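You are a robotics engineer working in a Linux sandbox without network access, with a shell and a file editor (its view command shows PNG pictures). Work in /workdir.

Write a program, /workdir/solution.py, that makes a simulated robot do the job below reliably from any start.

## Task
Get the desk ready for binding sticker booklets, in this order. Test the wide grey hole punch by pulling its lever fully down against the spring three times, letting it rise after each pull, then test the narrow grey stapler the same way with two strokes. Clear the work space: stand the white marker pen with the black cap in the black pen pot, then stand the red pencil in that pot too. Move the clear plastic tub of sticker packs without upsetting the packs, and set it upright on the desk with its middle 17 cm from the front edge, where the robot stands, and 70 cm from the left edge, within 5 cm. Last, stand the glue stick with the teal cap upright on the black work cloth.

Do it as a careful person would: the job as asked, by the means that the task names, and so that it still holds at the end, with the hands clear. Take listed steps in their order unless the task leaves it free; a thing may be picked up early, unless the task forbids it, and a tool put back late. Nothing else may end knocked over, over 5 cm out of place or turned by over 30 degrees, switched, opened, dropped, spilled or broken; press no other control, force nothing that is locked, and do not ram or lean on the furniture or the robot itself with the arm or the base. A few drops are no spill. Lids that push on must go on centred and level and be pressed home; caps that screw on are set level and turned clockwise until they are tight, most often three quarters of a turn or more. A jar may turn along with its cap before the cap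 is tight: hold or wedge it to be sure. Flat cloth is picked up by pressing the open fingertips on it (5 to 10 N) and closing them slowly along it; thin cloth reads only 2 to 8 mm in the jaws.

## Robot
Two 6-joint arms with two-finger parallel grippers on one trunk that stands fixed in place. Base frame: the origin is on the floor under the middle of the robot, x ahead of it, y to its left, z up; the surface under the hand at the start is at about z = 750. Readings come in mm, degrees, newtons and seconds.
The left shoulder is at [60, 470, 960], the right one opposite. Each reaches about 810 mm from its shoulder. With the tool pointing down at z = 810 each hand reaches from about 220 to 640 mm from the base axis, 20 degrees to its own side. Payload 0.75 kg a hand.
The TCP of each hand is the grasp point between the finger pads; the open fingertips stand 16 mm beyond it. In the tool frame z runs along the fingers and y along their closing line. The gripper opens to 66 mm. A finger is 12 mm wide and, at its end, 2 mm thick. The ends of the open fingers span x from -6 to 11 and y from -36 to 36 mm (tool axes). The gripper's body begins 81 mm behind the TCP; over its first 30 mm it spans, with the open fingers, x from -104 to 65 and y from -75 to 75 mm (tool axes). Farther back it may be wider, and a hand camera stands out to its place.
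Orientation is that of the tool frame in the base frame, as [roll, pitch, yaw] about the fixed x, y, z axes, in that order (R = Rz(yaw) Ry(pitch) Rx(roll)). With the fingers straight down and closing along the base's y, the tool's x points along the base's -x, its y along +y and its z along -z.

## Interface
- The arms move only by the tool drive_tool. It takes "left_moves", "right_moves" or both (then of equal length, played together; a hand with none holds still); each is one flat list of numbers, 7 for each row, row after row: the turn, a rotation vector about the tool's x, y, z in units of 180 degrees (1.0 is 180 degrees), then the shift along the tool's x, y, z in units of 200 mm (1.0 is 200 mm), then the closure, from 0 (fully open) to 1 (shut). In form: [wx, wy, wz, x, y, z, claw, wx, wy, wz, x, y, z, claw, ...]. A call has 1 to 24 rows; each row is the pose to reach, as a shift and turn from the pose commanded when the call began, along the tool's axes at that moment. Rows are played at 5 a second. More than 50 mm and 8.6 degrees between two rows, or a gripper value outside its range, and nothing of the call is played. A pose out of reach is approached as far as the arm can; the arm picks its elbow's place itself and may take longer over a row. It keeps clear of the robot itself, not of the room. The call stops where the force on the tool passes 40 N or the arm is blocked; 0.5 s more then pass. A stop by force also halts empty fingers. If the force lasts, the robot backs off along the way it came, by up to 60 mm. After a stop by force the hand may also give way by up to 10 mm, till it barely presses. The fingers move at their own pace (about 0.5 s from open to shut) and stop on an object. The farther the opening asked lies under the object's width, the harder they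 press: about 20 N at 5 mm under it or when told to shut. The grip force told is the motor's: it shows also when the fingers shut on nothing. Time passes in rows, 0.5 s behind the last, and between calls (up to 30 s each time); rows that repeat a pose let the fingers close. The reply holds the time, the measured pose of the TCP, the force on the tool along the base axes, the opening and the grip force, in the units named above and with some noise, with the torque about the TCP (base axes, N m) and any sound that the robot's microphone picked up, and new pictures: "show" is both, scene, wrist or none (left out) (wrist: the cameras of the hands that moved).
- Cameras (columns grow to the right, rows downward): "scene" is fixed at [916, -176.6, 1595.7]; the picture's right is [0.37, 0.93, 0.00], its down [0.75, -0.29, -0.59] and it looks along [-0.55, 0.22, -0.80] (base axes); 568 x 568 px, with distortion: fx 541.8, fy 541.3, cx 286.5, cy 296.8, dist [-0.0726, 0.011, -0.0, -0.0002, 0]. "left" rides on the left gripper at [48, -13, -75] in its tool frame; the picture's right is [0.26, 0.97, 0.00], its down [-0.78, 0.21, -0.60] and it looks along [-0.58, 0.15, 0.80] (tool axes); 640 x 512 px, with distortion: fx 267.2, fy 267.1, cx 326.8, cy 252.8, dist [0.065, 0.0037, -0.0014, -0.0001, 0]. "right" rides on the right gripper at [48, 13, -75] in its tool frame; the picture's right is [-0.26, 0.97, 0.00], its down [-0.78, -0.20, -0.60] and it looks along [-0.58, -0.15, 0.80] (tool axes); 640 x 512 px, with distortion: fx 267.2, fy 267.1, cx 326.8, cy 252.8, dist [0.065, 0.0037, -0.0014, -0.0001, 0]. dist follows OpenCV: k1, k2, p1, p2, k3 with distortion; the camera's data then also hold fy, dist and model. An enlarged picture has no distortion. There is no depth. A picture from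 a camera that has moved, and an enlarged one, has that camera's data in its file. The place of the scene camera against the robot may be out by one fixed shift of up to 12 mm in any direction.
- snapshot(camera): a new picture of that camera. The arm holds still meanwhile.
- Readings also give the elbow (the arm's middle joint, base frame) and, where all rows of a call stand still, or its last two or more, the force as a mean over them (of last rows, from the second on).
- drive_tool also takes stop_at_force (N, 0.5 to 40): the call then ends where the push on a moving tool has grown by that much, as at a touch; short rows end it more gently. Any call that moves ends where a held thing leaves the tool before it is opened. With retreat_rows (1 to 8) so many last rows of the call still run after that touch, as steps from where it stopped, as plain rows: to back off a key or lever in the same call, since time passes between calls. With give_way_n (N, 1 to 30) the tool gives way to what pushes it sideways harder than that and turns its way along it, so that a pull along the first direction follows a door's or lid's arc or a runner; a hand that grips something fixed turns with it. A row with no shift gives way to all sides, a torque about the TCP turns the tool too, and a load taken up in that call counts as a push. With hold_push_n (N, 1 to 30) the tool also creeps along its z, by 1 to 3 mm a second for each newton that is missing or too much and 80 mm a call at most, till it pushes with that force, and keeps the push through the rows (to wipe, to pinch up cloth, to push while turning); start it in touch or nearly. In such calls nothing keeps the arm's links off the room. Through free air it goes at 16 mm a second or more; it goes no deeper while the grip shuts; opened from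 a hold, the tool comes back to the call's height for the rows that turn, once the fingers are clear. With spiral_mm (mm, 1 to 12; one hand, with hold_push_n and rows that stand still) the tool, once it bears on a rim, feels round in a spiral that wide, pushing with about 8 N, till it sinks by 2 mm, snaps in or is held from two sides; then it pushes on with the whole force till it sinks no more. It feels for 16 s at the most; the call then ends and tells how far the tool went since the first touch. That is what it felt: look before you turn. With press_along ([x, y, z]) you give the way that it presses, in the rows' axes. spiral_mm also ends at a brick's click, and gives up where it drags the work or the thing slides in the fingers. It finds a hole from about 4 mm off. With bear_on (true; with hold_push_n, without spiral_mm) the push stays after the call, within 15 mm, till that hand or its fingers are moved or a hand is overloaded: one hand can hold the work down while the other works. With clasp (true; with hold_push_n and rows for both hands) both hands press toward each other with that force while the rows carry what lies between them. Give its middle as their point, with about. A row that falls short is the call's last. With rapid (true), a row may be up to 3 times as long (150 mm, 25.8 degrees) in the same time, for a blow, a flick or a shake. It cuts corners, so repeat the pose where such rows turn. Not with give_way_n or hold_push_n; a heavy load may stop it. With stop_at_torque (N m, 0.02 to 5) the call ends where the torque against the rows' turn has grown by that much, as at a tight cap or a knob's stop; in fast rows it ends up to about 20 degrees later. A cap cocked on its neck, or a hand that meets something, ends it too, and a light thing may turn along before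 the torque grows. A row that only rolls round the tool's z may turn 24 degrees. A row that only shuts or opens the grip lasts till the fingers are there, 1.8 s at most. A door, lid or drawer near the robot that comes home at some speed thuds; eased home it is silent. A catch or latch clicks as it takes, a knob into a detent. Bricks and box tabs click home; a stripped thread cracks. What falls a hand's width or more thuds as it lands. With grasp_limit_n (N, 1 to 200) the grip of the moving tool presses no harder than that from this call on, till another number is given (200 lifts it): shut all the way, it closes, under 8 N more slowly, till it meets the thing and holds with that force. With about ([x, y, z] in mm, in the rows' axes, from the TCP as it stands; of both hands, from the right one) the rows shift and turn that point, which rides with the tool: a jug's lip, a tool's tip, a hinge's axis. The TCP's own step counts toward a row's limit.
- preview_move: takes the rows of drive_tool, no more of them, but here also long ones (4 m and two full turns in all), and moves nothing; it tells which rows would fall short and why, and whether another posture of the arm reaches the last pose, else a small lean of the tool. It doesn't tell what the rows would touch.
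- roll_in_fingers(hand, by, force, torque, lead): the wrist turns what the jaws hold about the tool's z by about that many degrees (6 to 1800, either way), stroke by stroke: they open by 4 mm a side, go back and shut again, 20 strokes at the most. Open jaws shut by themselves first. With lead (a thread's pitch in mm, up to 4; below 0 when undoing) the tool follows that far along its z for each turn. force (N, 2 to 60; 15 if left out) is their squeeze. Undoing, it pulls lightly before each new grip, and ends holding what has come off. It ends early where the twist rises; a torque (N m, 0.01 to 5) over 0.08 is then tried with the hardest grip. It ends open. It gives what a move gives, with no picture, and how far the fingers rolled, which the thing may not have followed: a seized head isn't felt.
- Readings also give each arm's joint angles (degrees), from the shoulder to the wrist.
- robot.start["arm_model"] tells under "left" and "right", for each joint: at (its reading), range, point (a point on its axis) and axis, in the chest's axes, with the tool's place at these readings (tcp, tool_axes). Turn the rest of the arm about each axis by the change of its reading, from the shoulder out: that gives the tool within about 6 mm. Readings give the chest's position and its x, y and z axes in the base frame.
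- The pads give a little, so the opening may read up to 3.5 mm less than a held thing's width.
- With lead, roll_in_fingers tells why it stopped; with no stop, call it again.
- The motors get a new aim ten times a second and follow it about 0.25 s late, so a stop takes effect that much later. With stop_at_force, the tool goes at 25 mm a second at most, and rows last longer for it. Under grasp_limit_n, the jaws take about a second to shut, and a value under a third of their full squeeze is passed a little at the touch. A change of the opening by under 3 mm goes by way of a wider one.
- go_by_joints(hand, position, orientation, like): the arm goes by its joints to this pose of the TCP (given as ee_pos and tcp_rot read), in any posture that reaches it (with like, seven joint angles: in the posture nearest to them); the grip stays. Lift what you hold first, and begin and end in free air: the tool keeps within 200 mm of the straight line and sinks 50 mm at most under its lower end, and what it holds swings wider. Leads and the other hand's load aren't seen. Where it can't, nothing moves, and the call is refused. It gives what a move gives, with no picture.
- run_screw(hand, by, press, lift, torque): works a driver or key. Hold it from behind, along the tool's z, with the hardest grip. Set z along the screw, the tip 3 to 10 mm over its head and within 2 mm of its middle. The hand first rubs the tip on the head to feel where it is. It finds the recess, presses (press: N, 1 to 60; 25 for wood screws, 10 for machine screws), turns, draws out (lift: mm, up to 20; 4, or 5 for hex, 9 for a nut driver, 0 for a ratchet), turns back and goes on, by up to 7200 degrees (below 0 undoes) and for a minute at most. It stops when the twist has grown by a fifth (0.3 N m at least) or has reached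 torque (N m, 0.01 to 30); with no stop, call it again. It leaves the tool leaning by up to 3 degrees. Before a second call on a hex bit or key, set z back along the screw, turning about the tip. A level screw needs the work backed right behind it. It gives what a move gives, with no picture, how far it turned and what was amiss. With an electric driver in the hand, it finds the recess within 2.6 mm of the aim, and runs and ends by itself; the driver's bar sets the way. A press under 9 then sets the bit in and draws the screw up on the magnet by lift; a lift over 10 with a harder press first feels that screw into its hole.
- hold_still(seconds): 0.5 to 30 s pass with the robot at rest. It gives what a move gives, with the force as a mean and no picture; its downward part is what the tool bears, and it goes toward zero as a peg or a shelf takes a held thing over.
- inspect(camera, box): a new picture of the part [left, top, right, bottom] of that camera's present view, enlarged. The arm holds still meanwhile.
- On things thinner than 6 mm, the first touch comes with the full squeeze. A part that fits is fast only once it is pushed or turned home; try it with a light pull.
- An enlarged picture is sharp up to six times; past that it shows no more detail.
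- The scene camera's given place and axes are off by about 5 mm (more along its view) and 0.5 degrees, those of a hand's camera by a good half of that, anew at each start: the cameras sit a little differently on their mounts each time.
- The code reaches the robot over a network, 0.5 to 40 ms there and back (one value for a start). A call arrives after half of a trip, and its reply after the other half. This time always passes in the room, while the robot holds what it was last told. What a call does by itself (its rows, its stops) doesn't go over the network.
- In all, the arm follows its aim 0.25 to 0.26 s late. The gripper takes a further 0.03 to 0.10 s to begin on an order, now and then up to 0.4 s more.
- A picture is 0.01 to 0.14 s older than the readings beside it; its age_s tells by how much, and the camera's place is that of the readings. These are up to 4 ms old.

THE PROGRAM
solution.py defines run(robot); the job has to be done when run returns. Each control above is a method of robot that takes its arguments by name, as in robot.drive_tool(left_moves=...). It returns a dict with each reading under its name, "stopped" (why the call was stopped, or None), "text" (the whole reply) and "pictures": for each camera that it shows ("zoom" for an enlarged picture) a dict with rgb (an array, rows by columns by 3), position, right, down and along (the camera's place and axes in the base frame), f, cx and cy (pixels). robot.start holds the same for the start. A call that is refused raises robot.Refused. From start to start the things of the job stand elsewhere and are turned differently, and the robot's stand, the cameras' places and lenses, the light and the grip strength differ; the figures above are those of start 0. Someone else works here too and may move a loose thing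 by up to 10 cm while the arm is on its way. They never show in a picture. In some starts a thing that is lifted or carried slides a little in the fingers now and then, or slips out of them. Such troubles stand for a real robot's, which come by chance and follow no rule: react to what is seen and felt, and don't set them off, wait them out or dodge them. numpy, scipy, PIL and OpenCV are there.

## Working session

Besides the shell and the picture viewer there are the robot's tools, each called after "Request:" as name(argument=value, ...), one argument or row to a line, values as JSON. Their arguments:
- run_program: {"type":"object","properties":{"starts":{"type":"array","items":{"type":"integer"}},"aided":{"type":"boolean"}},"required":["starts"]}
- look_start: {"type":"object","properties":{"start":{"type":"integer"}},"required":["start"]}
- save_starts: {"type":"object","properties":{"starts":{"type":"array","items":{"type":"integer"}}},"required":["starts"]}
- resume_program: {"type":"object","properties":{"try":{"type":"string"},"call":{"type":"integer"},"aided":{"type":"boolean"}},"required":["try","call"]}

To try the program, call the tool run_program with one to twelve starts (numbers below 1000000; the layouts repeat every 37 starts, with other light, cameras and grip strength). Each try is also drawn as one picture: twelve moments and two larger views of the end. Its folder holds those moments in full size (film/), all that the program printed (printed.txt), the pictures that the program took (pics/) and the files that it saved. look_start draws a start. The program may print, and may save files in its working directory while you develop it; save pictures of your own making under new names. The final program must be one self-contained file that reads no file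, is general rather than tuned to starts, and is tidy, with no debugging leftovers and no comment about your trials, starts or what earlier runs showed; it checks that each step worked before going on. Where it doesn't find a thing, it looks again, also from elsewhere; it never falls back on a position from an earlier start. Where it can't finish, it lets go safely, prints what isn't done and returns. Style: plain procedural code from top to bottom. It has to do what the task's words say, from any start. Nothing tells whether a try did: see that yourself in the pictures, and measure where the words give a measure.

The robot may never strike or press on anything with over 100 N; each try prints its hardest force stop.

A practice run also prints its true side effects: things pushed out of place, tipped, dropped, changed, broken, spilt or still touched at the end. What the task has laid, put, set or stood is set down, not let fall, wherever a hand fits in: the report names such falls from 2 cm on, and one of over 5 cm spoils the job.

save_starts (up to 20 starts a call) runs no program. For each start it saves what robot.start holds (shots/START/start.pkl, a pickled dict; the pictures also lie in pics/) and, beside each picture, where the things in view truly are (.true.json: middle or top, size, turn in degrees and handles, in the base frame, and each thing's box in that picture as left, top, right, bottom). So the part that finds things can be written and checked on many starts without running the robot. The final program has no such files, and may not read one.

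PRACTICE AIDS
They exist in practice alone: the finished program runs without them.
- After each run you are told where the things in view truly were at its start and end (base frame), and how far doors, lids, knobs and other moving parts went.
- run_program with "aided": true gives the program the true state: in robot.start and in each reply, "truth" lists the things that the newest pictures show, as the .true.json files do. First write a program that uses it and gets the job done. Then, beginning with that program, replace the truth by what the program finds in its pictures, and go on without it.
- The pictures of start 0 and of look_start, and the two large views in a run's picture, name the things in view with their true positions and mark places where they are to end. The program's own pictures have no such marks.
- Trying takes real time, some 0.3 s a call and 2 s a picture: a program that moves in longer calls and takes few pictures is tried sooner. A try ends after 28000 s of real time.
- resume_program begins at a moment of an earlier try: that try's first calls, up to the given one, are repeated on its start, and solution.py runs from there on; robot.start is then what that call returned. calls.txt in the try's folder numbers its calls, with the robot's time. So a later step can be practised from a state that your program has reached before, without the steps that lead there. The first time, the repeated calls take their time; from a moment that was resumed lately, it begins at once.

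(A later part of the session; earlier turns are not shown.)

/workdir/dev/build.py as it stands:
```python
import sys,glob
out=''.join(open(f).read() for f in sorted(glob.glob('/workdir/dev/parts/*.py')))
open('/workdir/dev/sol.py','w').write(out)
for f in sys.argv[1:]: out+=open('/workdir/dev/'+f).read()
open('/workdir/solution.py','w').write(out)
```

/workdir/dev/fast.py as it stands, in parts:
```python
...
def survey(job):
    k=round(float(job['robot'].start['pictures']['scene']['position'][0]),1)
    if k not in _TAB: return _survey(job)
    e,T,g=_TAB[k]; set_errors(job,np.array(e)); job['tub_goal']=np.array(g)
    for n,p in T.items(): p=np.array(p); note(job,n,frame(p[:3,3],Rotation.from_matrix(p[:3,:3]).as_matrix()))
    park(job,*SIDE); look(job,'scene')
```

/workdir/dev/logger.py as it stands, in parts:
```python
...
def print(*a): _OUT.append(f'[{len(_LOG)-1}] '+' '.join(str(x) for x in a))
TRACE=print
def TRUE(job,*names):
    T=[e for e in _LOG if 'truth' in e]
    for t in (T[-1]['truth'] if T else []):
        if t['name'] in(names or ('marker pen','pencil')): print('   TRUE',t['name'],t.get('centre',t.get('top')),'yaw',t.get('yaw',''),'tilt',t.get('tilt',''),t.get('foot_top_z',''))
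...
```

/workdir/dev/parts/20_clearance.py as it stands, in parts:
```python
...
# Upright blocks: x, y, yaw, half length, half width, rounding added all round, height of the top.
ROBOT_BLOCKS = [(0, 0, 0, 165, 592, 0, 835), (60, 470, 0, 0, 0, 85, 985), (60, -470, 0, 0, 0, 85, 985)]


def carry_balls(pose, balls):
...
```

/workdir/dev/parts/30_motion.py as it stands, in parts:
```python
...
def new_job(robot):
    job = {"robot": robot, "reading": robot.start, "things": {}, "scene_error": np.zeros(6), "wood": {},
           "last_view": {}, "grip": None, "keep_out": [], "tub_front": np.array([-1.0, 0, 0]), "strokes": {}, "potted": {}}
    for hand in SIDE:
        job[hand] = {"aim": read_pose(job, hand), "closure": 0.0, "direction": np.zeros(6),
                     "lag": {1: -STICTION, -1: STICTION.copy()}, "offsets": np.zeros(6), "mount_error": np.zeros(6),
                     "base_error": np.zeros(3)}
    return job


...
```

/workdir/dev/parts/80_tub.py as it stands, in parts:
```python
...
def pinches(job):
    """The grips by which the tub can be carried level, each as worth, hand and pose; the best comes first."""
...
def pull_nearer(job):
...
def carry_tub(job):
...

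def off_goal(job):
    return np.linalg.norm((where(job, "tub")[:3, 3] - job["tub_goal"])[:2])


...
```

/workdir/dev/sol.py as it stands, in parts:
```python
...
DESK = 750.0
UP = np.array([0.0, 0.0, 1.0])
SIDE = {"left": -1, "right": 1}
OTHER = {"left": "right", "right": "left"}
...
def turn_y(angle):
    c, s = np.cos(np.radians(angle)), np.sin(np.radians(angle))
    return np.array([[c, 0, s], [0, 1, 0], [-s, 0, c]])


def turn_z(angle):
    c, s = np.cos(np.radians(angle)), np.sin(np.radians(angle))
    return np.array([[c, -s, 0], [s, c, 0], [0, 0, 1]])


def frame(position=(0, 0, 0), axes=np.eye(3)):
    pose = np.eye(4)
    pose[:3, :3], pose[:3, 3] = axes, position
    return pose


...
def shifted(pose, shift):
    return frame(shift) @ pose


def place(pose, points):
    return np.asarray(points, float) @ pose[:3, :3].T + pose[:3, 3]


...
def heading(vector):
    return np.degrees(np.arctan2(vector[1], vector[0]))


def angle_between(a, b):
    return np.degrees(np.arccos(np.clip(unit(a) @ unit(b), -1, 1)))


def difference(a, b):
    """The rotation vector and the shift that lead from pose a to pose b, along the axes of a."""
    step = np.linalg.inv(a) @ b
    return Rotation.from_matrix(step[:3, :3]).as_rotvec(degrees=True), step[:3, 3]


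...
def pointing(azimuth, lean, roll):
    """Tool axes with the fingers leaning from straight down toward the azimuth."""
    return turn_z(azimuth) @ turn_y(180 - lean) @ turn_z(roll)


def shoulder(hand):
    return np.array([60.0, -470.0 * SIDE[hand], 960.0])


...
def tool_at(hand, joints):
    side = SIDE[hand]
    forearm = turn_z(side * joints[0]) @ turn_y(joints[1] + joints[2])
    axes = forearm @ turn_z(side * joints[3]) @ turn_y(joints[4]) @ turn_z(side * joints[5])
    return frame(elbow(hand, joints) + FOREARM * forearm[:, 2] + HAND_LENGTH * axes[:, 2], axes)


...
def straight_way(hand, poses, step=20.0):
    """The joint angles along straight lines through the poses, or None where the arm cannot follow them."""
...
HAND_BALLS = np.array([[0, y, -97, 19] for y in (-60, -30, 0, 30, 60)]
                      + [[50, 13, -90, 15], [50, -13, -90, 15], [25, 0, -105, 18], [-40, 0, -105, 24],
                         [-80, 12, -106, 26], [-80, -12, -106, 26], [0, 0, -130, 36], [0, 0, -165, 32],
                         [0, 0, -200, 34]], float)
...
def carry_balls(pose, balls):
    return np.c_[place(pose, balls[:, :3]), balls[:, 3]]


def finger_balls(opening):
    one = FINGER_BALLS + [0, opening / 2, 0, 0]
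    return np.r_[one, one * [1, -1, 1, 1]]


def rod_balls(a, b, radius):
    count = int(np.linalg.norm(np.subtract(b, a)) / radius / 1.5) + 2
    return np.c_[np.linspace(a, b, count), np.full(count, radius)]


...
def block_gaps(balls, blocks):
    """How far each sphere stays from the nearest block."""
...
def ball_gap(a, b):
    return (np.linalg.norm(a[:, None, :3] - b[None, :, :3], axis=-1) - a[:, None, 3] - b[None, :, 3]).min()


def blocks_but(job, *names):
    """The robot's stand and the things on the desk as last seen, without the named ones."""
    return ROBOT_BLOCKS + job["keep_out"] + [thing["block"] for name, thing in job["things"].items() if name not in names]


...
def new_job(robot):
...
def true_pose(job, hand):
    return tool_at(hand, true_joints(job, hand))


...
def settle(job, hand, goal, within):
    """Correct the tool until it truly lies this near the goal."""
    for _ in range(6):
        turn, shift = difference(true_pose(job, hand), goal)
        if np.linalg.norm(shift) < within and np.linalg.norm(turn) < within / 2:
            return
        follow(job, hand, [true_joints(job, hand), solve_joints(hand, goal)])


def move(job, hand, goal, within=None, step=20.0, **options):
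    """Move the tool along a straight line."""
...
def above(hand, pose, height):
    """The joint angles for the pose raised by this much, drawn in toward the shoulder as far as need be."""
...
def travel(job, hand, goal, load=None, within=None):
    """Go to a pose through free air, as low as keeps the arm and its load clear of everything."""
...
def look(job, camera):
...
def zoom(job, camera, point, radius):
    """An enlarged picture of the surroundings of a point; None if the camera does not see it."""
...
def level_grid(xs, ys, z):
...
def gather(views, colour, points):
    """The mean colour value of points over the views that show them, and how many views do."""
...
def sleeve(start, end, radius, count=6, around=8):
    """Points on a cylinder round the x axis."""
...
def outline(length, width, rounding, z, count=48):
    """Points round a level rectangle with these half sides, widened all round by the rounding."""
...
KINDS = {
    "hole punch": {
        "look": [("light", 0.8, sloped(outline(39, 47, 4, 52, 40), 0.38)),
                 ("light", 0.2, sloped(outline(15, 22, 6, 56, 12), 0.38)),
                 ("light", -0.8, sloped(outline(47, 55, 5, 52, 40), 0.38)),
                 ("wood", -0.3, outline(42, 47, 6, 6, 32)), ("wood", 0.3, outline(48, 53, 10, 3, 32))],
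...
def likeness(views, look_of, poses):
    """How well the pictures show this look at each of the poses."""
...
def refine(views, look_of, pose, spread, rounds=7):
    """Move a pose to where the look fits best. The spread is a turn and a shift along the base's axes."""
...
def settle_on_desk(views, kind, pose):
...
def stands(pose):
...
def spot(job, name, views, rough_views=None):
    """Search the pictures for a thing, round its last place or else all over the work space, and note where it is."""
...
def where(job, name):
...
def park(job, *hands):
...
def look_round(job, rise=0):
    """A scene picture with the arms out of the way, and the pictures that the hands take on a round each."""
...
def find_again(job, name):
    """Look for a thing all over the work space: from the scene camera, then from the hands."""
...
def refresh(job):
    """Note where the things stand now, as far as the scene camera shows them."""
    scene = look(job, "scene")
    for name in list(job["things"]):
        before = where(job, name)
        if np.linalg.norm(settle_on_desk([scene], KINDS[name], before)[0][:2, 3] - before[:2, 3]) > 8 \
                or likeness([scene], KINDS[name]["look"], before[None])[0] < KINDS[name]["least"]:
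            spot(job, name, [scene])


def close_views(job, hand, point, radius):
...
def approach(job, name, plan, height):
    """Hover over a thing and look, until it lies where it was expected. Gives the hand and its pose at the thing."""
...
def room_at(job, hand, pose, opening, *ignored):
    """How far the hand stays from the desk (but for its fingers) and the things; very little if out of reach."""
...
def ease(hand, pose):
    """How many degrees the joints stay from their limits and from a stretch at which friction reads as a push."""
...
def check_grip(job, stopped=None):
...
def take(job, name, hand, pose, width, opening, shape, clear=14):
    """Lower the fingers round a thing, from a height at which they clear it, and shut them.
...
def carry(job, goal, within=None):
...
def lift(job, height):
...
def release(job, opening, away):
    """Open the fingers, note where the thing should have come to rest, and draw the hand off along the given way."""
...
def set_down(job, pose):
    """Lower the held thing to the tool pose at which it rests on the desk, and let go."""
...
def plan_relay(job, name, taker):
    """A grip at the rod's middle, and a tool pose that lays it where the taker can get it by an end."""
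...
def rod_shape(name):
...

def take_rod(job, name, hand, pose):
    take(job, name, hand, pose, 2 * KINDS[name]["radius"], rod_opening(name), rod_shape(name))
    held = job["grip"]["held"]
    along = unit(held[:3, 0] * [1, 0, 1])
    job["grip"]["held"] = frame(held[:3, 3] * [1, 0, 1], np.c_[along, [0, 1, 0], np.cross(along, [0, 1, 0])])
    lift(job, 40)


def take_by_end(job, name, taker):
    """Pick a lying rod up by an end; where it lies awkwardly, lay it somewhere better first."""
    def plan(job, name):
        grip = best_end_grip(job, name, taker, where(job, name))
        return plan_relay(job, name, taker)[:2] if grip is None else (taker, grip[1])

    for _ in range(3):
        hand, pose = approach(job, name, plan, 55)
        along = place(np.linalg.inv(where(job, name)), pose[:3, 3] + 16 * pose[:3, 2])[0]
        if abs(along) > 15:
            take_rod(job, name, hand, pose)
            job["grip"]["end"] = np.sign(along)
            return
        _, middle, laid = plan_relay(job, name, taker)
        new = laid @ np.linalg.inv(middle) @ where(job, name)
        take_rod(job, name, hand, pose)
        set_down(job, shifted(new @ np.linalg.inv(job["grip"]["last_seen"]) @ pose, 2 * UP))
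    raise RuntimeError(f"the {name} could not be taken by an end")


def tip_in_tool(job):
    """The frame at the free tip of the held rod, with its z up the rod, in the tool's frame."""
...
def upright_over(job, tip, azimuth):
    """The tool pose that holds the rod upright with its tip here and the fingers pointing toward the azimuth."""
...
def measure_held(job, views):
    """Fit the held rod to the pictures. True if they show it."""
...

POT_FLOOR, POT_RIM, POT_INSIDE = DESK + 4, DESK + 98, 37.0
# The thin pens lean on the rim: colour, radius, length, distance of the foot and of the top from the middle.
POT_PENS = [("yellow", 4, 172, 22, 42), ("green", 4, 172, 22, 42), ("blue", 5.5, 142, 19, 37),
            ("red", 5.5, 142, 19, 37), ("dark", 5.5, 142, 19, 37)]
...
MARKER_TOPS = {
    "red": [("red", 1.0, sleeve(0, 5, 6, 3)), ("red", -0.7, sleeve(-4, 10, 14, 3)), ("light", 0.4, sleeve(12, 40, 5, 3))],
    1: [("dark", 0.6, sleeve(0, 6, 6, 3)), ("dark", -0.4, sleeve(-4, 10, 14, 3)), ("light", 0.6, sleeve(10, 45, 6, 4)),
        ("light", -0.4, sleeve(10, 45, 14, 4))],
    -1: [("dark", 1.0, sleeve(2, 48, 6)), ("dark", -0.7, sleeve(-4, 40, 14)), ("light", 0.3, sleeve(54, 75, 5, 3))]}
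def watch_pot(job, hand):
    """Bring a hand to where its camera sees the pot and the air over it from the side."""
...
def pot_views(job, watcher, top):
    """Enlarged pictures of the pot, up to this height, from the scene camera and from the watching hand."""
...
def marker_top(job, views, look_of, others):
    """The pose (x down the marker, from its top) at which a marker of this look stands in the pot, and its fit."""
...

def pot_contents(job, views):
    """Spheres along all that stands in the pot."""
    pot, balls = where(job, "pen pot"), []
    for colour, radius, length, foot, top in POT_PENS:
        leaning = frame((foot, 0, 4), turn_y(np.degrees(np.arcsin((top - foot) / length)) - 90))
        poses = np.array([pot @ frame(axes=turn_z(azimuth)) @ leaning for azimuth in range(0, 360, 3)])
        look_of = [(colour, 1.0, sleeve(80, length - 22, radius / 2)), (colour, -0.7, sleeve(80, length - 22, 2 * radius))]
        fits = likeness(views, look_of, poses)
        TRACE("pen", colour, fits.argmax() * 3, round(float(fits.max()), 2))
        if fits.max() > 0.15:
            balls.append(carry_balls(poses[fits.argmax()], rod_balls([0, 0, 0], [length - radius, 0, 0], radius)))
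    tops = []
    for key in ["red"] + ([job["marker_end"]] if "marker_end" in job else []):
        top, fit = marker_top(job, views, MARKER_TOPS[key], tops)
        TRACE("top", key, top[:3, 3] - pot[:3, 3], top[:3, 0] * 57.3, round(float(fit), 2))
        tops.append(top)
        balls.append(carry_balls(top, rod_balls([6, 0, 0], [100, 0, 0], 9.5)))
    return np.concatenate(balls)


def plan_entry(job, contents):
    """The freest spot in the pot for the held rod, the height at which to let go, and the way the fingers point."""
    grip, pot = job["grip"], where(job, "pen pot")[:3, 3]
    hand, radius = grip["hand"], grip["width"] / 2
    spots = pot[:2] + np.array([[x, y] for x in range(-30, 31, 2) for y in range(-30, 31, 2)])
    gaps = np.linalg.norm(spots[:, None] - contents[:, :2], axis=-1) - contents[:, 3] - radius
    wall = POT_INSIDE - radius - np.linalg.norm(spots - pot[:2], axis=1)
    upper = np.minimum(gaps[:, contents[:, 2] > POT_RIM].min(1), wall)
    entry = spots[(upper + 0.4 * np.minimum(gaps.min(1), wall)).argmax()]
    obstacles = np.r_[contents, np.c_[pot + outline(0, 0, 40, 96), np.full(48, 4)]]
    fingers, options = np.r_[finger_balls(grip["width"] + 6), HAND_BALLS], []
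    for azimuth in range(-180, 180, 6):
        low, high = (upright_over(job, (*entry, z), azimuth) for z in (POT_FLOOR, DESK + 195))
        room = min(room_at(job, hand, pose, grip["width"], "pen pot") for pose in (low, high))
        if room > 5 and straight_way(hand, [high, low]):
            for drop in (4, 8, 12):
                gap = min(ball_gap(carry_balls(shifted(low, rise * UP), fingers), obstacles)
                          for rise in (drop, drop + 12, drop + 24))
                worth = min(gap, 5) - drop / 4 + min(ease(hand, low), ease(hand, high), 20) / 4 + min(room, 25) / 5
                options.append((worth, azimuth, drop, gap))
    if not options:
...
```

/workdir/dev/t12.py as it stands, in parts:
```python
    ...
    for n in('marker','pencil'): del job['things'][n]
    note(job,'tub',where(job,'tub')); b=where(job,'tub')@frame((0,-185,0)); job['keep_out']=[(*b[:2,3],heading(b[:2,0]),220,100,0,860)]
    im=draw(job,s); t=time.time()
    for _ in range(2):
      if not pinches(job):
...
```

View /workdir/viz/a.png

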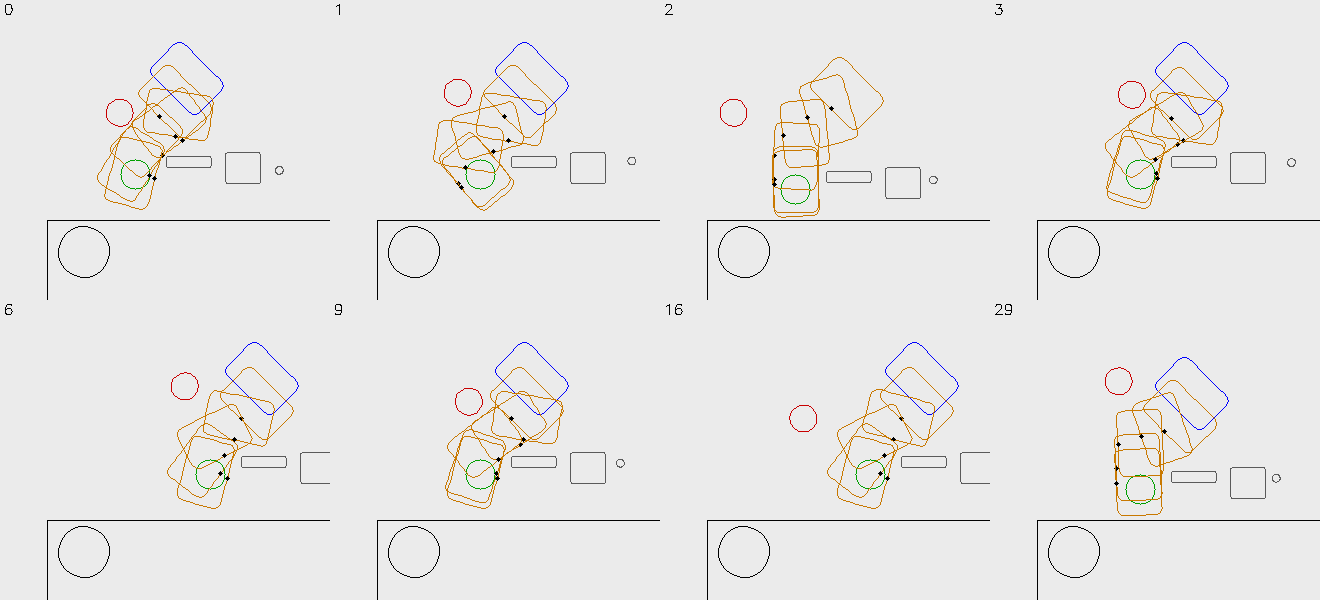

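```bash
cd /workdir/dev; python3 - <<'E'
s=open('parts/70_rods.py').read()
s=s.replace('''        new = laid @ np.linalg.inv(middle) @ where(job, name)
        take_rod(job, name, hand, pose)
        set_down(job, shifted(new @ np.linalg.inv(job["grip"]["last_seen"]) @ pose, 2 * UP))
''','''        take_rod(job, name, hand, pose)
        carry(job, shifted(laid, 35 * UP))
        set_down(job, shifted(laid, 2 * UP))
''').replace('''        _, middle, laid = plan_relay(job, name, taker)
''','''        hand, pose, laid = plan_relay(job, name, taker)
        park(job, OTHER[hand])
        travel(job, hand, tool_at(hand, above(hand, pose, 55)))
''')
i=s.index('def pot_contents')
s=s[:i]+'''def pot_contents(job, views):
    """Spheres along each thing that stands in the pot, measured from the middle of the pot."""
    pot, contents, tops = where(job, "pen pot"), {}, []
    for colour, radius, length, foot, top in POT_PENS:
        leaning = frame((foot, 0, 4), turn_y(np.degrees(np.arcsin((top - foot) / length)) - 90))
        poses = np.array([pot @ frame(axes=turn_z(azimuth)) @ leaning for azimuth in range(0, 360, 3)])
        look_of = [(colour, 1.0, sleeve(80, length - 22, radius / 2)), (colour, -0.7, sleeve(80, length - 22, 2 * radius))]
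        fits = likeness(views, look_of, poses)
        TRACE("pen", colour, fits.argmax() * 3, round(float(fits.max()), 2))
        if fits.max() > 0.15:
            contents[colour + " pen"] = carry_balls(poses[fits.argmax()], rod_balls([0, 0, 0], [length - radius, 0, 0], radius))
    for name, key in (("red marker", "red"), ("marker", job["potted"].get("marker"))):
        if key is not None:
            top, fit = marker_top(job, views, MARKER_TOPS[key], tops)
            TRACE("top", key, top[:3, 3] - pot[:3, 3], top[:3, 0] * 57.3, round(float(fit), 2))
            if fit > 0.25:
                tops.append(top)
                contents[name] = carry_balls(top, rod_balls([6, 0, 0], [100, 0, 0], 9.5))
    return {name: balls - np.r_[pot[:3, 3], 0] for name, balls in contents.items()}


def study_pot(job, watcher):
    """Find the pot and what stands in it, with the other hand out of the way. Gives the pictures."""
    park(job, OTHER[watcher])
    for _ in range(3):
        watch_pot(job, watcher)
        before, views = where(job, "pen pot")[:3, 3], pot_views(job, watcher, DESK + 180)
        if not spot(job, "pen pot", views):
            find_again(job, "pen pot")
        elif np.linalg.norm(where(job, "pen pot")[:3, 3] - before) < 30:
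            job["contents"] = pot_contents(job, views)
            return views
    raise RuntimeError("the pen pot does not stay in its place")


def pencil_in_pot(job, views, red_pen):
    """Whether a second red rod, apart from the red pen, rises out of the pot."""
    pot, spots = where(job, "pen pot")[:3, 3], np.array([[x, y, 0] for x in range(-44, 45, 4) for y in range(-44, 45, 4)])
    tops = spots[np.linalg.norm(spots, axis=1) < 46] + 148 * UP
    if red_pen is not None:
        tops = tops[np.linalg.norm(tops - red_pen[-1, :3], axis=1) > 11]
    slants = [turn_z(azimuth) @ turn_y(90 + slant) for slant in (3, 9, 15) for azimuth in range(0, 360, 45)]
    poses = np.array([frame(pot + top, axes) for top in tops for axes in slants])
    look_of = [("red", 1.0, sleeve(0, 45, 2, 3)), ("red", -0.7, sleeve(0, 45, 8, 3))]
    best, fit = refine(views, look_of, poses[likeness(views, look_of, poses).argmax()], (2, 2, 0, 1, 1, 0), 4)
    TRACE("pencil top", best[:3, 3] - pot, round(float(fit), 2))
    return fit > 0.45


def plan_entry(job, refused):
    """The freest spot in the pot for the held rod, from the pot's middle; how low to let go; where the fingers point."""
    grip, pot = job["grip"], where(job, "pen pot")[:3, 3]
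    hand, radius = grip["hand"], grip["width"] / 2
    contents = np.concatenate([np.c_[outline(0, 0, 40, 99), np.full(48, 3)], *job["contents"].values(), *refused])
    spots = np.array([[x, y, 0] for x in range(-30, 31, 2) for y in range(-30, 31, 2) if np.hypot(x, y) < 33])
    gaps = np.linalg.norm(spots[:, None, :2] - contents[:, :2], axis=-1) - contents[:, 3] - radius
    upper = gaps[:, contents[:, 2] > POT_RIM - DESK].min(1)
    entry = spots[(upper + 0.4 * gaps.min(1)).argmax()]
    obstacles, fingers, options = contents + np.r_[pot, 0], np.r_[finger_balls(grip["width"] + 6), HAND_BALLS], []
    for azimuth in range(-180, 180, 6):
        low, high = (upright_over(job, pot + entry + height * UP, azimuth) for height in (POT_FLOOR - DESK, OVER_POT))
        room = min(room_at(job, hand, pose, grip["width"], "pen pot") for pose in (low, high))
        if room > 5 and straight_way(hand, [high, low]):
            for drop in (4, 8, 12):
                gap = min(ball_gap(carry_balls(shifted(low, rise * UP), fingers), obstacles)
                          for rise in (drop, drop + 12, drop + 24))
                worth = min(gap, 5) - drop / 4 + min(ease(hand, low), ease(hand, high), 20) / 4 + min(room, 25) / 5
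                options.append((worth, azimuth, drop, gap))
    if not options:
        raise RuntimeError("the hand cannot get over the pen pot")
    _, azimuth, drop, gap = max(options)
    TRACE("entry", entry, "room", upper.max(), "azimuth", azimuth, "drop", drop, "gap", gap, len(options))
    return entry, POT_FLOOR - DESK + drop, azimuth


def tip_pose(job):
    return true_pose(job, job["grip"]["hand"]) @ tip_in_tool(job)


def line_up(job, watcher, refused):
    """Hold the rod upright over the freest spot of the pot. Gives that spot, how low to let go, and the azimuth."""
    length = KINDS[job["grip"]["name"]]["length"]
    for _ in range(5):
        before = where(job, "pen pot")[:3, 3]
        entry, floor, azimuth = plan_entry(job, refused)
        carry(job, upright_over(job, before + entry + OVER_POT * UP, azimuth))
        views = pot_views(job, watcher, DESK + OVER_POT + length)
        if not spot(job, "pen pot", views):
            raise RuntimeError("the pen pot is not where it was")
        if not measure_held(job, views):
            raise RuntimeError("the held rod is not to be seen")
        if np.linalg.norm(where(job, "pen pot")[:3, 3] - before) > 12:
            watch_pot(job, watcher)
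            job["contents"] = pot_contents(job, pot_views(job, watcher, DESK + 180))
        elif angle_between(tip_pose(job)[:3, 2], UP) < 8:
            return entry, floor, azimuth
    raise RuntimeError("the rod could not be lined up over the pen pot")


def lower_into_pot(job, watcher, entry, floor, azimuth):
    """Lower the rod in stages, looking at it and the pot after each. True if its tip has got down into the pot."""
    hand, length = job["grip"]["hand"], KINDS[job["grip"]["name"]]["length"]
    pot = where(job, "pen pot")[:3, 3]
    for height in (153, POT_RIM - DESK):
        goal = pot + entry + height * UP
        stopped = move(job, hand, upright_over(job, goal, azimuth), within=1.5 if height > 150 else None, step=6.0)
        check_grip(job)
        views = pot_views(job, watcher, goal[2] + length)
        seen = measure_held(job, views)
        TRACE("at", tip_pose(job)[:3, 3] - goal, job["reading"][hand + "_ft_force"])
        TRUE(job)
        moved = np.linalg.norm(settle_on_desk(views, KINDS["pen pot"], where(job, "pen pot"))[0][:3, 3] - pot) > 8 \\
            or likeness(views, KINDS["pen pot"]["look"], where(job, "pen pot")[None])[0] < 0.25
        if stopped or moved or seen and (np.linalg.norm(tip_pose(job)[:3, 3] - goal) > 14
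                                         or angle_between(tip_pose(job)[:3, 2], UP) > 12):
            return False
    move(job, hand, upright_over(job, pot + entry + floor * UP, azimuth), step=6.0, learn=False)
    check_grip(job)
    TRACE("bottom", tip_pose(job)[:3, 3] - pot - entry, job["reading"][hand + "_ft_force"])
    pot_views(job, watcher, DESK + 200); TRUE(job)
    return tip_pose(job)[2, 3] < DESK + floor + 12


def insert(job, watcher):
    grip, refused = job["grip"], []
    hand = grip["hand"]
    for _ in range(4):
        entry, floor, azimuth = line_up(job, watcher, refused)
        if lower_into_pot(job, watcher, entry, floor, azimuth):
            job["potted"][grip["name"]] = grip["end"]
            release(job, grip["width"] + 7, -50 * true_pose(job, hand)[:3, 2] + 15 * UP)
            del job["things"][grip["name"]]
            return
        refused.append(np.array([[*entry[:2], 100, 2]]))
        move(job, hand, shifted(true_pose(job, hand), (DESK + OVER_POT - tip_pose(job)[2, 3]) * UP), step=10.0)
    raise RuntimeError(f"the {grip['name']} does not go down into the pot")


def stand_in_pot(job, name):
    hand = min(SIDE, key=lambda side: np.linalg.norm(shoulder(side) - where(job, "pen pot")[:3, 3]))
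    if name not in job["potted"]:
        if "contents" not in job:
            study_pot(job, OTHER[hand])
        take_by_end(job, name, hand)
        TRUE(job)
        watch_pot(job, OTHER[hand])
        insert(job, OTHER[hand])
    red_pen = job["contents"].get("red pen")
    views = study_pot(job, OTHER[hand])
    TRUE(job)
    if not (pencil_in_pot(job, views, red_pen) if name == "pencil" else name in job["contents"]) \\
            and spot(job, name, look_round(job, 15)):
        del job["potted"][name]
        raise RuntimeError(f"the {name} is not in the pot")
'''
s=s.replace('POT_FLOOR, POT_RIM, POT_INSIDE = DESK + 4, DESK + 98, 37.0','POT_FLOOR, POT_RIM, OVER_POT = DESK + 4, DESK + 98, 195.0')
open('parts/70_rods.py','w').write(s)
s=open('parts/55_survey.py').read()
s=s.replace('''    for _ in range(6):
        before = where(job, name)
''','''    if name not in job["things"]:
        find_again(job, name)
    for _ in range(6):
        before = where(job, name)
''')
s=s.replace('''    """Note where the things stand now, as far as the scene camera shows them."""
    scene = look(job, "scene")
    for name in list(job["things"]):
        before = where(job, name)
        if np.linalg.norm(settle_on_desk([scene], KINDS[name], before)[0][:2, 3] - before[:2, 3]) > 8 \\
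                or likeness([scene], KINDS[name]["look"], before[None])[0] < KINDS[name]["least"]:
            spot(job, name, [scene])
''','''    """Take the hands out of the way and note where the things stand now, as far as the scene camera shows them."""
    park(job, *SIDE)
    scene = look(job, "scene")
    for name in list(job["things"]):
        pose, fit = settle_on_desk([scene], KINDS[name], where(job, name))
        if fit < KINDS[name]["least"] or np.linalg.norm(pose[:3, 3] - where(job, name)[:3, 3]) > 10:
            spot(job, name, [view for view in [zoom(job, "scene", pose[:3, 3], 220)] if view is not None] or [scene])
''')
open('parts/55_survey.py','w').write(s)
E
cat > parts/85_glue.py <<'E'


# ---------------------------------------------------------------------------------------------- glue stick

CLOTH_XS, CLOTH_YS = np.arange(200, 850, 5.0), np.arange(-800, 801, 5.0)


def cloth_margins(job, views):
    """How far each spot of the desk lies inside the largest black patch, which is the bare part of the cloth."""
    dark = gather(views, "dark", level_grid(CLOTH_XS, CLOTH_YS, DESK + 2))[0]
    black = cv2.morphologyEx(np.uint8(dark > 0.5), cv2.MORPH_CLOSE, np.ones((3, 3)))
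    margins = 5 * cv2.distanceTransform(np.pad(black, 1), cv2.DIST_L2, 5)[1:-1, 1:-1]
    patches = cv2.connectedComponents(np.uint8(margins > 10))[1]
    return margins * (patches == patches.flat[margins.argmax()])


def find_cloth(job):
    park(job, *SIDE)
    margins = cloth_margins(job, [look(job, "scene")])
    if margins.max() < 45:
        margins = cloth_margins(job, look_round(job, 15))
    if margins.max() < 45:
        raise RuntimeError("the work cloth was not found")
    return margins


def cloth_spot(job, hand, margins):
    """A spot well inside the cloth, clear of the things and within easy reach."""
    spots = level_grid(CLOTH_XS, CLOTH_YS, DESK)
    gaps = block_gaps(np.pad(spots.reshape(-1, 3), ((0, 0), (0, 1))), blocks_but(job, "glue stick")).reshape(margins.shape)
    reach = np.linalg.norm((spots - shoulder(hand))[..., :2], axis=-1)
    worth = np.minimum(np.minimum(margins, gaps - 20), 60) - reach / 20 - np.maximum(reach - 510, 0) / 2 - 1e3 * (margins < 25)
    return spots.reshape(-1, 3)[worth.argmax()]


def plan_top_grip(job, name, hand):
    """The hand's pose round the cap of the standing glue stick."""
    cap, options = place(where(job, name), [KINDS[name]["length"] / 2 - 22, 0, 0]), []
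    for lean in (0, 15, 30):
        for roll in range(-180, 180, 15):
            pose = frame(cap, pointing(heading(cap - shoulder(hand)), lean, 0) @ turn_z(roll))
            room = min(room_at(job, hand, shifted(pose, rise * UP), 50, name) for rise in (0, 60))
            across = abs(np.sin(np.radians(roll))) * lean
            options.append((min(room, 25) + min(ease(hand, pose), 20) / 2 - lean / 3 - across - abs(roll) / 40, room, pose))
    _, room, pose = max(options, key=lambda option: option[0])
    if room < 0:
        raise RuntimeError(f"no hand gets at the {name}")
    return hand, pose


def take_glue(job, hand):
    """Take the glue stick by its cap, whether it stands or has fallen over."""
    name = "glue stick"

    def plan(job, name):
        if not stands(where(job, name)):
            raise RuntimeError(f"the {name} has fallen over")
        return plan_top_grip(job, name, hand)

    if stands(where(job, name)):
        _, pose = approach(job, name, plan, 75)
        take(job, name, hand, pose, 2 * KINDS[name]["radius"], 50, rod_shape(name), clear=50)
        job["grip"]["held"] = job["grip"]["held"].copy()
        job["grip"]["held"][1, 3], job["grip"]["end"] = 0, 1
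        lift(job, 25)
    else:
        take_by_end(job, name, hand)


def plan_standing(job, foot):
    """The azimuth of the fingers at which the held glue stick is best stood on this spot."""
    hand, now, options = job["grip"]["hand"], true_pose(job, job["grip"]["hand"]), []
    for azimuth in range(-180, 180, 10):
        pose = upright_over(job, foot, azimuth)
        room = min(room_at(job, hand, shifted(pose, rise * UP), 50) for rise in (0, 40))
        options.append((min(room, 25) + min(ease(hand, pose), 20) - np.linalg.norm(difference(now, pose)[0]) / 20, room, azimuth))
    _, room, azimuth = max(options)
    if room < 0:
        raise RuntimeError("the hand cannot get over the cloth")
    return azimuth


def glue_on_cloth(job, margins):
    """Look whether the glue stick stands upright, with the cloth all round it."""
    name = "glue stick"
    park(job, *SIDE)
    look(job, "scene")
    views = [zoom(job, "scene", where(job, name)[:3, 3], 190)] if name in job["things"] else [None]
    if views[0] is None or not spot(job, name, views):
        find_again(job, name)
    x, y = where(job, name)[:2, 3]
    TRUE(job, name)
    return stands(where(job, name)) and margins[np.abs(CLOTH_XS - x).argmin(), np.abs(CLOTH_YS - y).argmin()] > 20


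def stand_glue(job):
    if "cloth" not in job:
        job["cloth"] = find_cloth(job)
    if glue_on_cloth(job, job["cloth"]):
        return
    hand = min(SIDE, key=lambda side: np.linalg.norm(shoulder(side) - where(job, "glue stick")[:3, 3]))
    foot = cloth_spot(job, hand, job["cloth"])
    take_glue(job, hand)
    azimuth = plan_standing(job, foot)
    for _ in range(3):
        carry(job, upright_over(job, foot + 25 * UP, azimuth))
        measure_held(job, close_views(job, hand, foot + 70 * UP, 110))
        TRUE(job, "glue stick")
        if angle_between(tip_pose(job)[:3, 2], UP) < 5:
            break
    set_down(job, upright_over(job, foot + UP, azimuth))
    if not glue_on_cloth(job, job["cloth"]):
        raise RuntimeError("the glue stick does not stand on the cloth")
E
cat > parts/90_run.py <<'E'


# ------------------------------------------------------------------------------------------------- the job

STEPS = [("finding the things", survey, ()),
         ("testing the hole punch", test_lever, ("hole punch", 3)),
         ("testing the stapler", test_lever, ("stapler", 2)),
         ("standing the marker in the pen pot", stand_in_pot, ("marker",)),
         ("standing the pencil in the pen pot", stand_in_pot, ("pencil",)),
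         ("moving the tub", move_tub, ()),
         ("standing the glue stick on the cloth", stand_glue, ())]
ATTEMPTS = 6


def attempt(job, step, *arguments):
    """Carry out a step. True if it worked; otherwise say what went wrong."""
    try:
        step(job, *arguments)
        return True
    except (RuntimeError, job["robot"].Refused) as trouble:
        print(f"Trouble: {trouble}.")
        return False


def run(robot):
    job = new_job(robot)
    for number, (_, step, arguments) in enumerate(STEPS):
        for _ in range(ATTEMPTS):
            if attempt(job, let_go) and attempt(job, refresh) and attempt(job, step, *arguments):
                break
        else:
            attempt(job, let_go)
            print("Not done: " + ", ".join(text for text, _, _ in STEPS[number:]) + ".")
            return
    attempt(job, let_go)
    print("All done.")
E
python3 - <<'E'
s=open('/workdir/dev/fast.py').read()
s=s.replace("    park(job,*SIDE); look(job,'scene')\n","    b=where(job,'tub')@frame((0,-185,0)); job['keep_out']=[(*b[:2,3],heading(b[:2,0]),220,100,0,860)]\nSTEPS[0]=('s',survey,())\n")
open('/workdir/dev/fast.py','w').write(s)
E
echo '

del STEPS[1:3]' > x6.py; python3 build.py fast.py x6.py logger.py; python3 -m pyflakes ../solution.py 2>&1 | head; grep -n "def look_round" -A8 sol.py | head -12
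```

```text
python3.13: No module named pyflakes
779:def look_round(job, rise=0):
780-    """A scene picture with the arms out of the way, and the pictures that the hands take on a round each."""
781-    job["keep_out"].append((620, 100, 0, 210, 500, 0, DESK + 180))
782-    try:
783-        park(job, *SIDE)
784-        views = [look(job, "scene")]
785-        for hand in SIDE:
786-            set_fingers(job, hand, FULL_OPENING)
787-            for position, orientation in LOOKOUTS[hand]:
```

```bash
cd /workdir/dev; cat > ed.py <<'E'
def sub(f,a,b):
    import glob
    p=glob.glob('/workdir/dev/parts/'+f+'*')[0]; s=open(p).read(); assert s.count(a)==1,(f,s.count(a),a); open(p,'w').write(s.replace(a,b))
E
python3 - <<'E'
from ed import sub
sub('20','''(60, -470, 0, 0, 0, 85, 985)]
''','''(60, -470, 0, 0, 0, 85, 985)]
UNSURVEYED = (620, 100, 0, 210, 500, 0, DESK + 180)
''')
sub('30','"keep_out": []','"keep_out": [UNSURVEYED]')
sub('55','append((620, 100, 0, 210, 500, 0, DESK + 180))','append(UNSURVEYED)')
s=open('parts/80_tub.py').read(); i=s.index('def off_goal')
s=s[:i]+'''def tub_at_goal(job):
    """Look whether the tub stands upright at its goal, with room to spare for the error of the measure."""
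    park(job, *SIDE)
    look(job, "scene")
    views = [zoom(job, "scene", where(job, "tub")[:3, 3], 240)] if "tub" in job["things"] else [None]
    if views[0] is None or not spot(job, "tub", views):
        find_again(job, "tub")
    TRACE("off", where(job, "tub")[:3, 3] - job["tub_goal"]); TRUE(job, "sticker tub")
    return np.linalg.norm((where(job, "tub")[:3, 3] - job["tub_goal"])[:2]) < 33


def move_tub(job):
    if tub_at_goal(job):
        return
    for _ in range(2):
        if not pinches(job):
            pull_nearer(job)
    carry_tub(job)
    if not tub_at_goal(job):
        raise RuntimeError("the tub does not stand at its goal")
'''
open('parts/80_tub.py','w').write(s)
E
python3 build.py fast.py x6.py logger.py
```

```text
(no output)
```

Request:
run_program(
  starts=[1,6,2,31],
  aided=true,
)

```text
start 1: the program ran to its end; ended at 344 s after 178 calls; force stops 0; side effects: none; picture: runs/010_start1/film.png
truly, at the start (base frame, mm): hole punch lever middle [330.0, -110.0, 808.0], turned to -0.0 degrees (shut 0.0, open 16.0); stapler arm middle [360.0, 69.0, 791.0], turned to -0.0 degrees (shut 0.0, open 9.0); marker pen middle [438.0, 181.0, 759.0], turned 87.0 degrees; pen pot top [591.0, 324.0, 754.0], turned -83.0 degrees; pencil middle [342.0, 354.0, 754.0], turned -176.0 degrees; sticker tub middle [639.0, 77.0, 783.0], turned -135.0 degrees; desk front strip top [275.0, 50.0, 750.0], turned -90.0 degrees; glue stick middle [363.0, -256.0, 798.0], turned -128.0 degrees; work cloth middle [567.0, -239.0, 751.0]; hole punch middle [340.0, -110.0, 769.0], turned -90.0 degrees; pencil middle [562.0, 336.0, 839.0], turned -21.0 degrees; pen middle [569.0, 306.0, 825.0], turned 37.0 degrees; stapler middle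 [360.0, 70.0, 766.0], turned -90.0 degrees; pen middle [594.0, 296.0, 825.0], turned 99.0 degrees; pencil middle [621.0, 312.0, 839.0], turned 158.0 degrees; marker pen middle [591.0, 341.0, 821.0], turned 23.0 degrees
truly, at the end (base frame, mm): hole punch lever middle [330.0, -110.0, 808.0], turned to -0.0 degrees (shut 0.0, open 16.0); stapler arm middle [360.0, 69.0, 791.0], turned to -0.0 degrees (shut 0.0, open 9.0); marker pen middle [603.0, 308.0, 822.0], turned 40.0 degrees; pen pot top [591.0, 323.0, 754.0], turned -84.0 degrees; pencil middle [560.0, 318.0, 839.0], turned 19.0 degrees; sticker tub middle [320.0, 250.0, 783.0], turned -150.0 degrees; desk front strip top [275.0, 50.0, 750.0], turned -90.0 degrees; glue stick middle [489.0, -355.0, 800.0], turned -88.0 degrees; work cloth middle [567.0, -239.0, 751.0]; index card middle [490.0, 840.0, 751.0], turned -87.0 degrees; letter sheet middle [530.0, -815.0, 750.0]; pond sticker pack middle [304.0, 300.0, 769.0], turned -150.0 degrees; moon sticker pack middle [332.0, 299.0, 774.0], turned -151.0 degrees; lilac sticker pack middle [303.0, 298.0, 768.0], turned -150.0 degrees; night sticker pack middle [304.0, 294.0, 770.0], turned -150.0 degrees; tulip sticker pack middle [305.0, 287.0, 775.0], turned -150.0 degrees
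truly, parts that move: hole punch lever turns from 0 (shut) to 16 (open) degrees: -0 at the start, -0 to -0 on the way, -0 at the end; stapler arm turns from 0 (shut) to 9 (open) degrees: -0 at the start, -0 to -0 on the way, -0 at the end; pen case lid turns from 0 (shut) to 115 (open) degrees: -0 at the start, -0 to -0 on the way, -0 at the end; resin lamp switch slides from 0 (shut) to 12 (open) mm: 0 at the start, 0 to 0 on the way, 0 at the end

start 6: the program ran to its end; ended at 567 s after 304 calls; force stops 7, the hardest at 51 N; side effects: none; picture: runs/010_start6/film.png
truly, at the start (base frame, mm): hole punch lever middle [330.0, -310.0, 808.0], turned to -0.0 degrees (shut 0.0, open 16.0); stapler arm middle [360.0, -131.0, 791.0], turned to -0.0 degrees (shut 0.0, open 9.0); marker pen middle [468.0, -88.0, 759.0], turned 81.0 degrees; pen pot top [612.0, 134.0, 754.0], turned -88.0 degrees; pencil middle [318.0, 105.0, 754.0], turned 124.0 degrees; sticker tub middle [639.0, -123.0, 783.0], turned -135.0 degrees; desk front strip top [275.0, -150.0, 750.0], turned -90.0 degrees; glue stick middle [355.0, -410.0, 798.0], turned 153.0 degrees; work cloth middle [567.0, -439.0, 751.0]; hole punch middle [340.0, -310.0, 769.0], turned -90.0 degrees; pencil middle [584.0, 148.0, 839.0], turned -26.0 degrees; pen middle [588.0, 118.0, 825.0], turned 32.0 degrees; stapler middle [360.0, -130.0, 766.0], turned -90.0 degrees; pen middle [612.0, 106.0, 825.0], turned 94.0 degrees; marker pen middle [614.0, 151.0, 821.0], turned 19.0 degrees; pencil middle [640.0, 119.0, 839.0], turned 153.0 degrees
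truly, at the end (base frame, mm): hole punch lever middle [330.0, -310.0, 808.0], turned to -0.0 degrees (shut 0.0, open 16.0); stapler arm middle [360.0, -131.0, 791.0], turned to -0.0 degrees (shut 0.0, open 9.0); marker pen middle [616.0, 122.0, 821.0], turned -41.0 degrees; pen pot top [612.0, 134.0, 754.0], turned -88.0 degrees; pencil middle [589.0, 133.0, 840.0], turned 87.0 degrees; sticker tub middle [353.0, 66.0, 783.0], turned -121.0 degrees; desk front strip top [275.0, -150.0, 750.0], turned -90.0 degrees; glue stick middle [478.0, -562.0, 800.0], turned -74.0 degrees; work cloth middle [567.0, -439.0, 751.0]; hole punch middle [340.0, -310.0, 769.0], turned -90.0 degrees
truly, parts that move: hole punch lever turns from 0 (shut) to 16 (open) degrees: -0 at the start, -0 to -0 on the way, -0 at the end; stapler arm turns from 0 (shut) to 9 (open) degrees: -0 at the start, -0 to -0 on the way, -0 at the end; pen case lid turns from 0 (shut) to 115 (open) degrees: -0 at the start, -0 to -0 on the way, -0 at the end

start 2: the program ran to its end; ended at 288 s after 151 calls; force stops 0; side effects: pen pot pencil2 was pushed out of place; picture: runs/010_start2/film.png
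truly, at the start (base frame, mm): hole punch lever middle [280.0, -60.0, 808.0], turned to -0.0 degrees (shut 0.0, open 16.0); stapler arm middle [310.0, 119.0, 791.0], turned to -0.0 degrees (shut 0.0, open 9.0); marker pen middle [394.0, 231.0, 759.0], turned -127.0 degrees; pen pot top [524.0, 505.0, 754.0], turned -117.0 degrees; pencil middle [252.0, 437.0, 754.0], turned -60.0 degrees; sticker tub middle [589.0, 127.0, 783.0], turned -135.0 degrees; desk front strip top [225.0, 100.0, 750.0], turned -90.0 degrees; glue stick middle [300.0, -161.0, 798.0], turned 136.0 degrees; work cloth middle [517.0, -189.0, 751.0]; hole punch middle [290.0, -60.0, 769.0], turned -90.0 degrees; stapler middle [310.0, 120.0, 766.0], turned -90.0 degrees; pen middle [510.0, 480.0, 825.0], turned 65.0 degrees; pencil middle [542.0, 478.0, 839.0], turned 124.0 degrees; pen middle [495.0, 502.0, 825.0], turned 3.0 degrees; pencil middle [506.0, 532.0, 839.0], turned -55.0 degrees; checked sticker pack middle [556.0, 140.0, 776.0], turned -135.0 degrees
truly, at the end (base frame, mm): hole punch lever middle [280.0, -60.0, 808.0], turned to -0.0 degrees (shut 0.0, open 16.0); stapler arm middle [310.0, 119.0, 791.0], turned to -0.0 degrees (shut 0.0, open 9.0); marker pen middle [498.0, 495.0, 821.0], turned 8.0 degrees; pen pot top [516.0, 507.0, 754.0], turned -120.0 degrees; pencil middle [521.0, 512.0, 840.0], turned 85.0 degrees; sticker tub middle [288.0, 301.0, 783.0], turned 177.0 degrees; desk front strip top [225.0, 100.0, 750.0], turned -90.0 degrees; glue stick middle [428.0, -321.0, 800.0], turned -54.0 degrees; work cloth middle [517.0, -189.0, 751.0]; pencil middle [507.0, 537.0, 840.0], turned -124.0 degrees; pen middle [489.0, 505.0, 824.0], turned -11.0 degrees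; marker pen middle [503.0, 522.0, 820.0], turned -4.0 degrees; pen middle [526.0, 516.0, 814.0], turned -66.0 degrees; pen middle [518.0, 482.0, 819.0], turned 175.0 degrees; pencil middle [538.0, 500.0, 828.0], turned -147.0 degrees; pen pot middle [516.0, 507.0, 799.0], turned -120.0 degrees
truly, parts that move: hole punch lever turns from 0 (shut) to 16 (open) degrees: -0 at the start, -0 to -0 on the way, -0 at the end; stapler arm turns from 0 (shut) to 9 (open) degrees: -0 at the start, -0 to -0 on the way, -0 at the end; pen case lid turns from 0 (shut) to 115 (open) degrees: -0 at the start, -0 to -0 on the way, -0 at the end

start 31: the program ran to its end; ended at 275 s after 137 calls; force stops 6, the hardest at 53 N; side effects: none; picture: runs/010_start31/film.png
truly, at the start (base frame, mm): hole punch lever middle [330.0, -110.0, 808.0], turned to -0.0 degrees (shut 0.0, open 16.0); stapler arm middle [360.0, 69.0, 791.0], turned to -0.0 degrees (shut 0.0, open 9.0); marker pen middle [422.0, 254.0, 759.0], turned -84.0 degrees; pen pot top [614.0, 359.0, 754.0], turned 38.0 degrees; pencil middle [308.0, 229.0, 754.0], turned -101.0 degrees; sticker tub middle [639.0, 77.0, 783.0], turned -135.0 degrees; desk front strip top [275.0, 50.0, 750.0], turned -90.0 degrees; glue stick middle [369.0, -204.0, 798.0], turned -143.0 degrees; work cloth middle [567.0, -239.0, 751.0]; hole punch middle [340.0, -110.0, 769.0], turned -90.0 degrees; stapler middle [360.0, 70.0, 766.0], turned -90.0 degrees; checked sticker pack middle [606.0, 90.0, 776.0], turned -135.0 degrees; pebble sticker pack middle [628.0, 52.0, 781.0], turned -135.0 degrees; rosy sticker pack middle [640.0, 37.0, 787.0], turned -135.0 degrees; pencil middle [619.0,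 327.0, 839.0], turned 100.0 degrees; landscape sticker pack middle [643.0, 44.0, 786.0], turned -135.0 degrees
truly, at the end (base frame, mm): hole punch lever middle [330.0, -110.0, 808.0], turned to -0.0 degrees (shut 0.0, open 16.0); stapler arm middle [360.0, 69.0, 791.0], turned to -0.0 degrees (shut 0.0, open 9.0); marker pen middle [612.0, 373.0, 821.0], turned -85.0 degrees; pencil middle [303.0, 229.0, 754.0], turned -100.0 degrees; sticker tub middle [639.0, 77.0, 783.0], turned -135.0 degrees; desk front strip top [275.0, 50.0, 750.0], turned -90.0 degrees; glue stick middle [369.0, -204.0, 798.0], turned -143.0 degrees; work cloth middle [567.0, -239.0, 751.0]; letter sheet middle [530.0, -815.0, 750.0]
truly, parts that move: hole punch lever turns from 0 (shut) to 16 (open) degrees: -0 at the start, -0 to -0 on the way, -0 at the end; stapler arm turns from 0 (shut) to 9 (open) degrees: -0 at the start, -0 to -0 on the way, -0 at the end; pen case lid turns from 0 (shut) to 115 (open) degrees: -0 at the start, -0 to -0 on the way, -0 at the end
```

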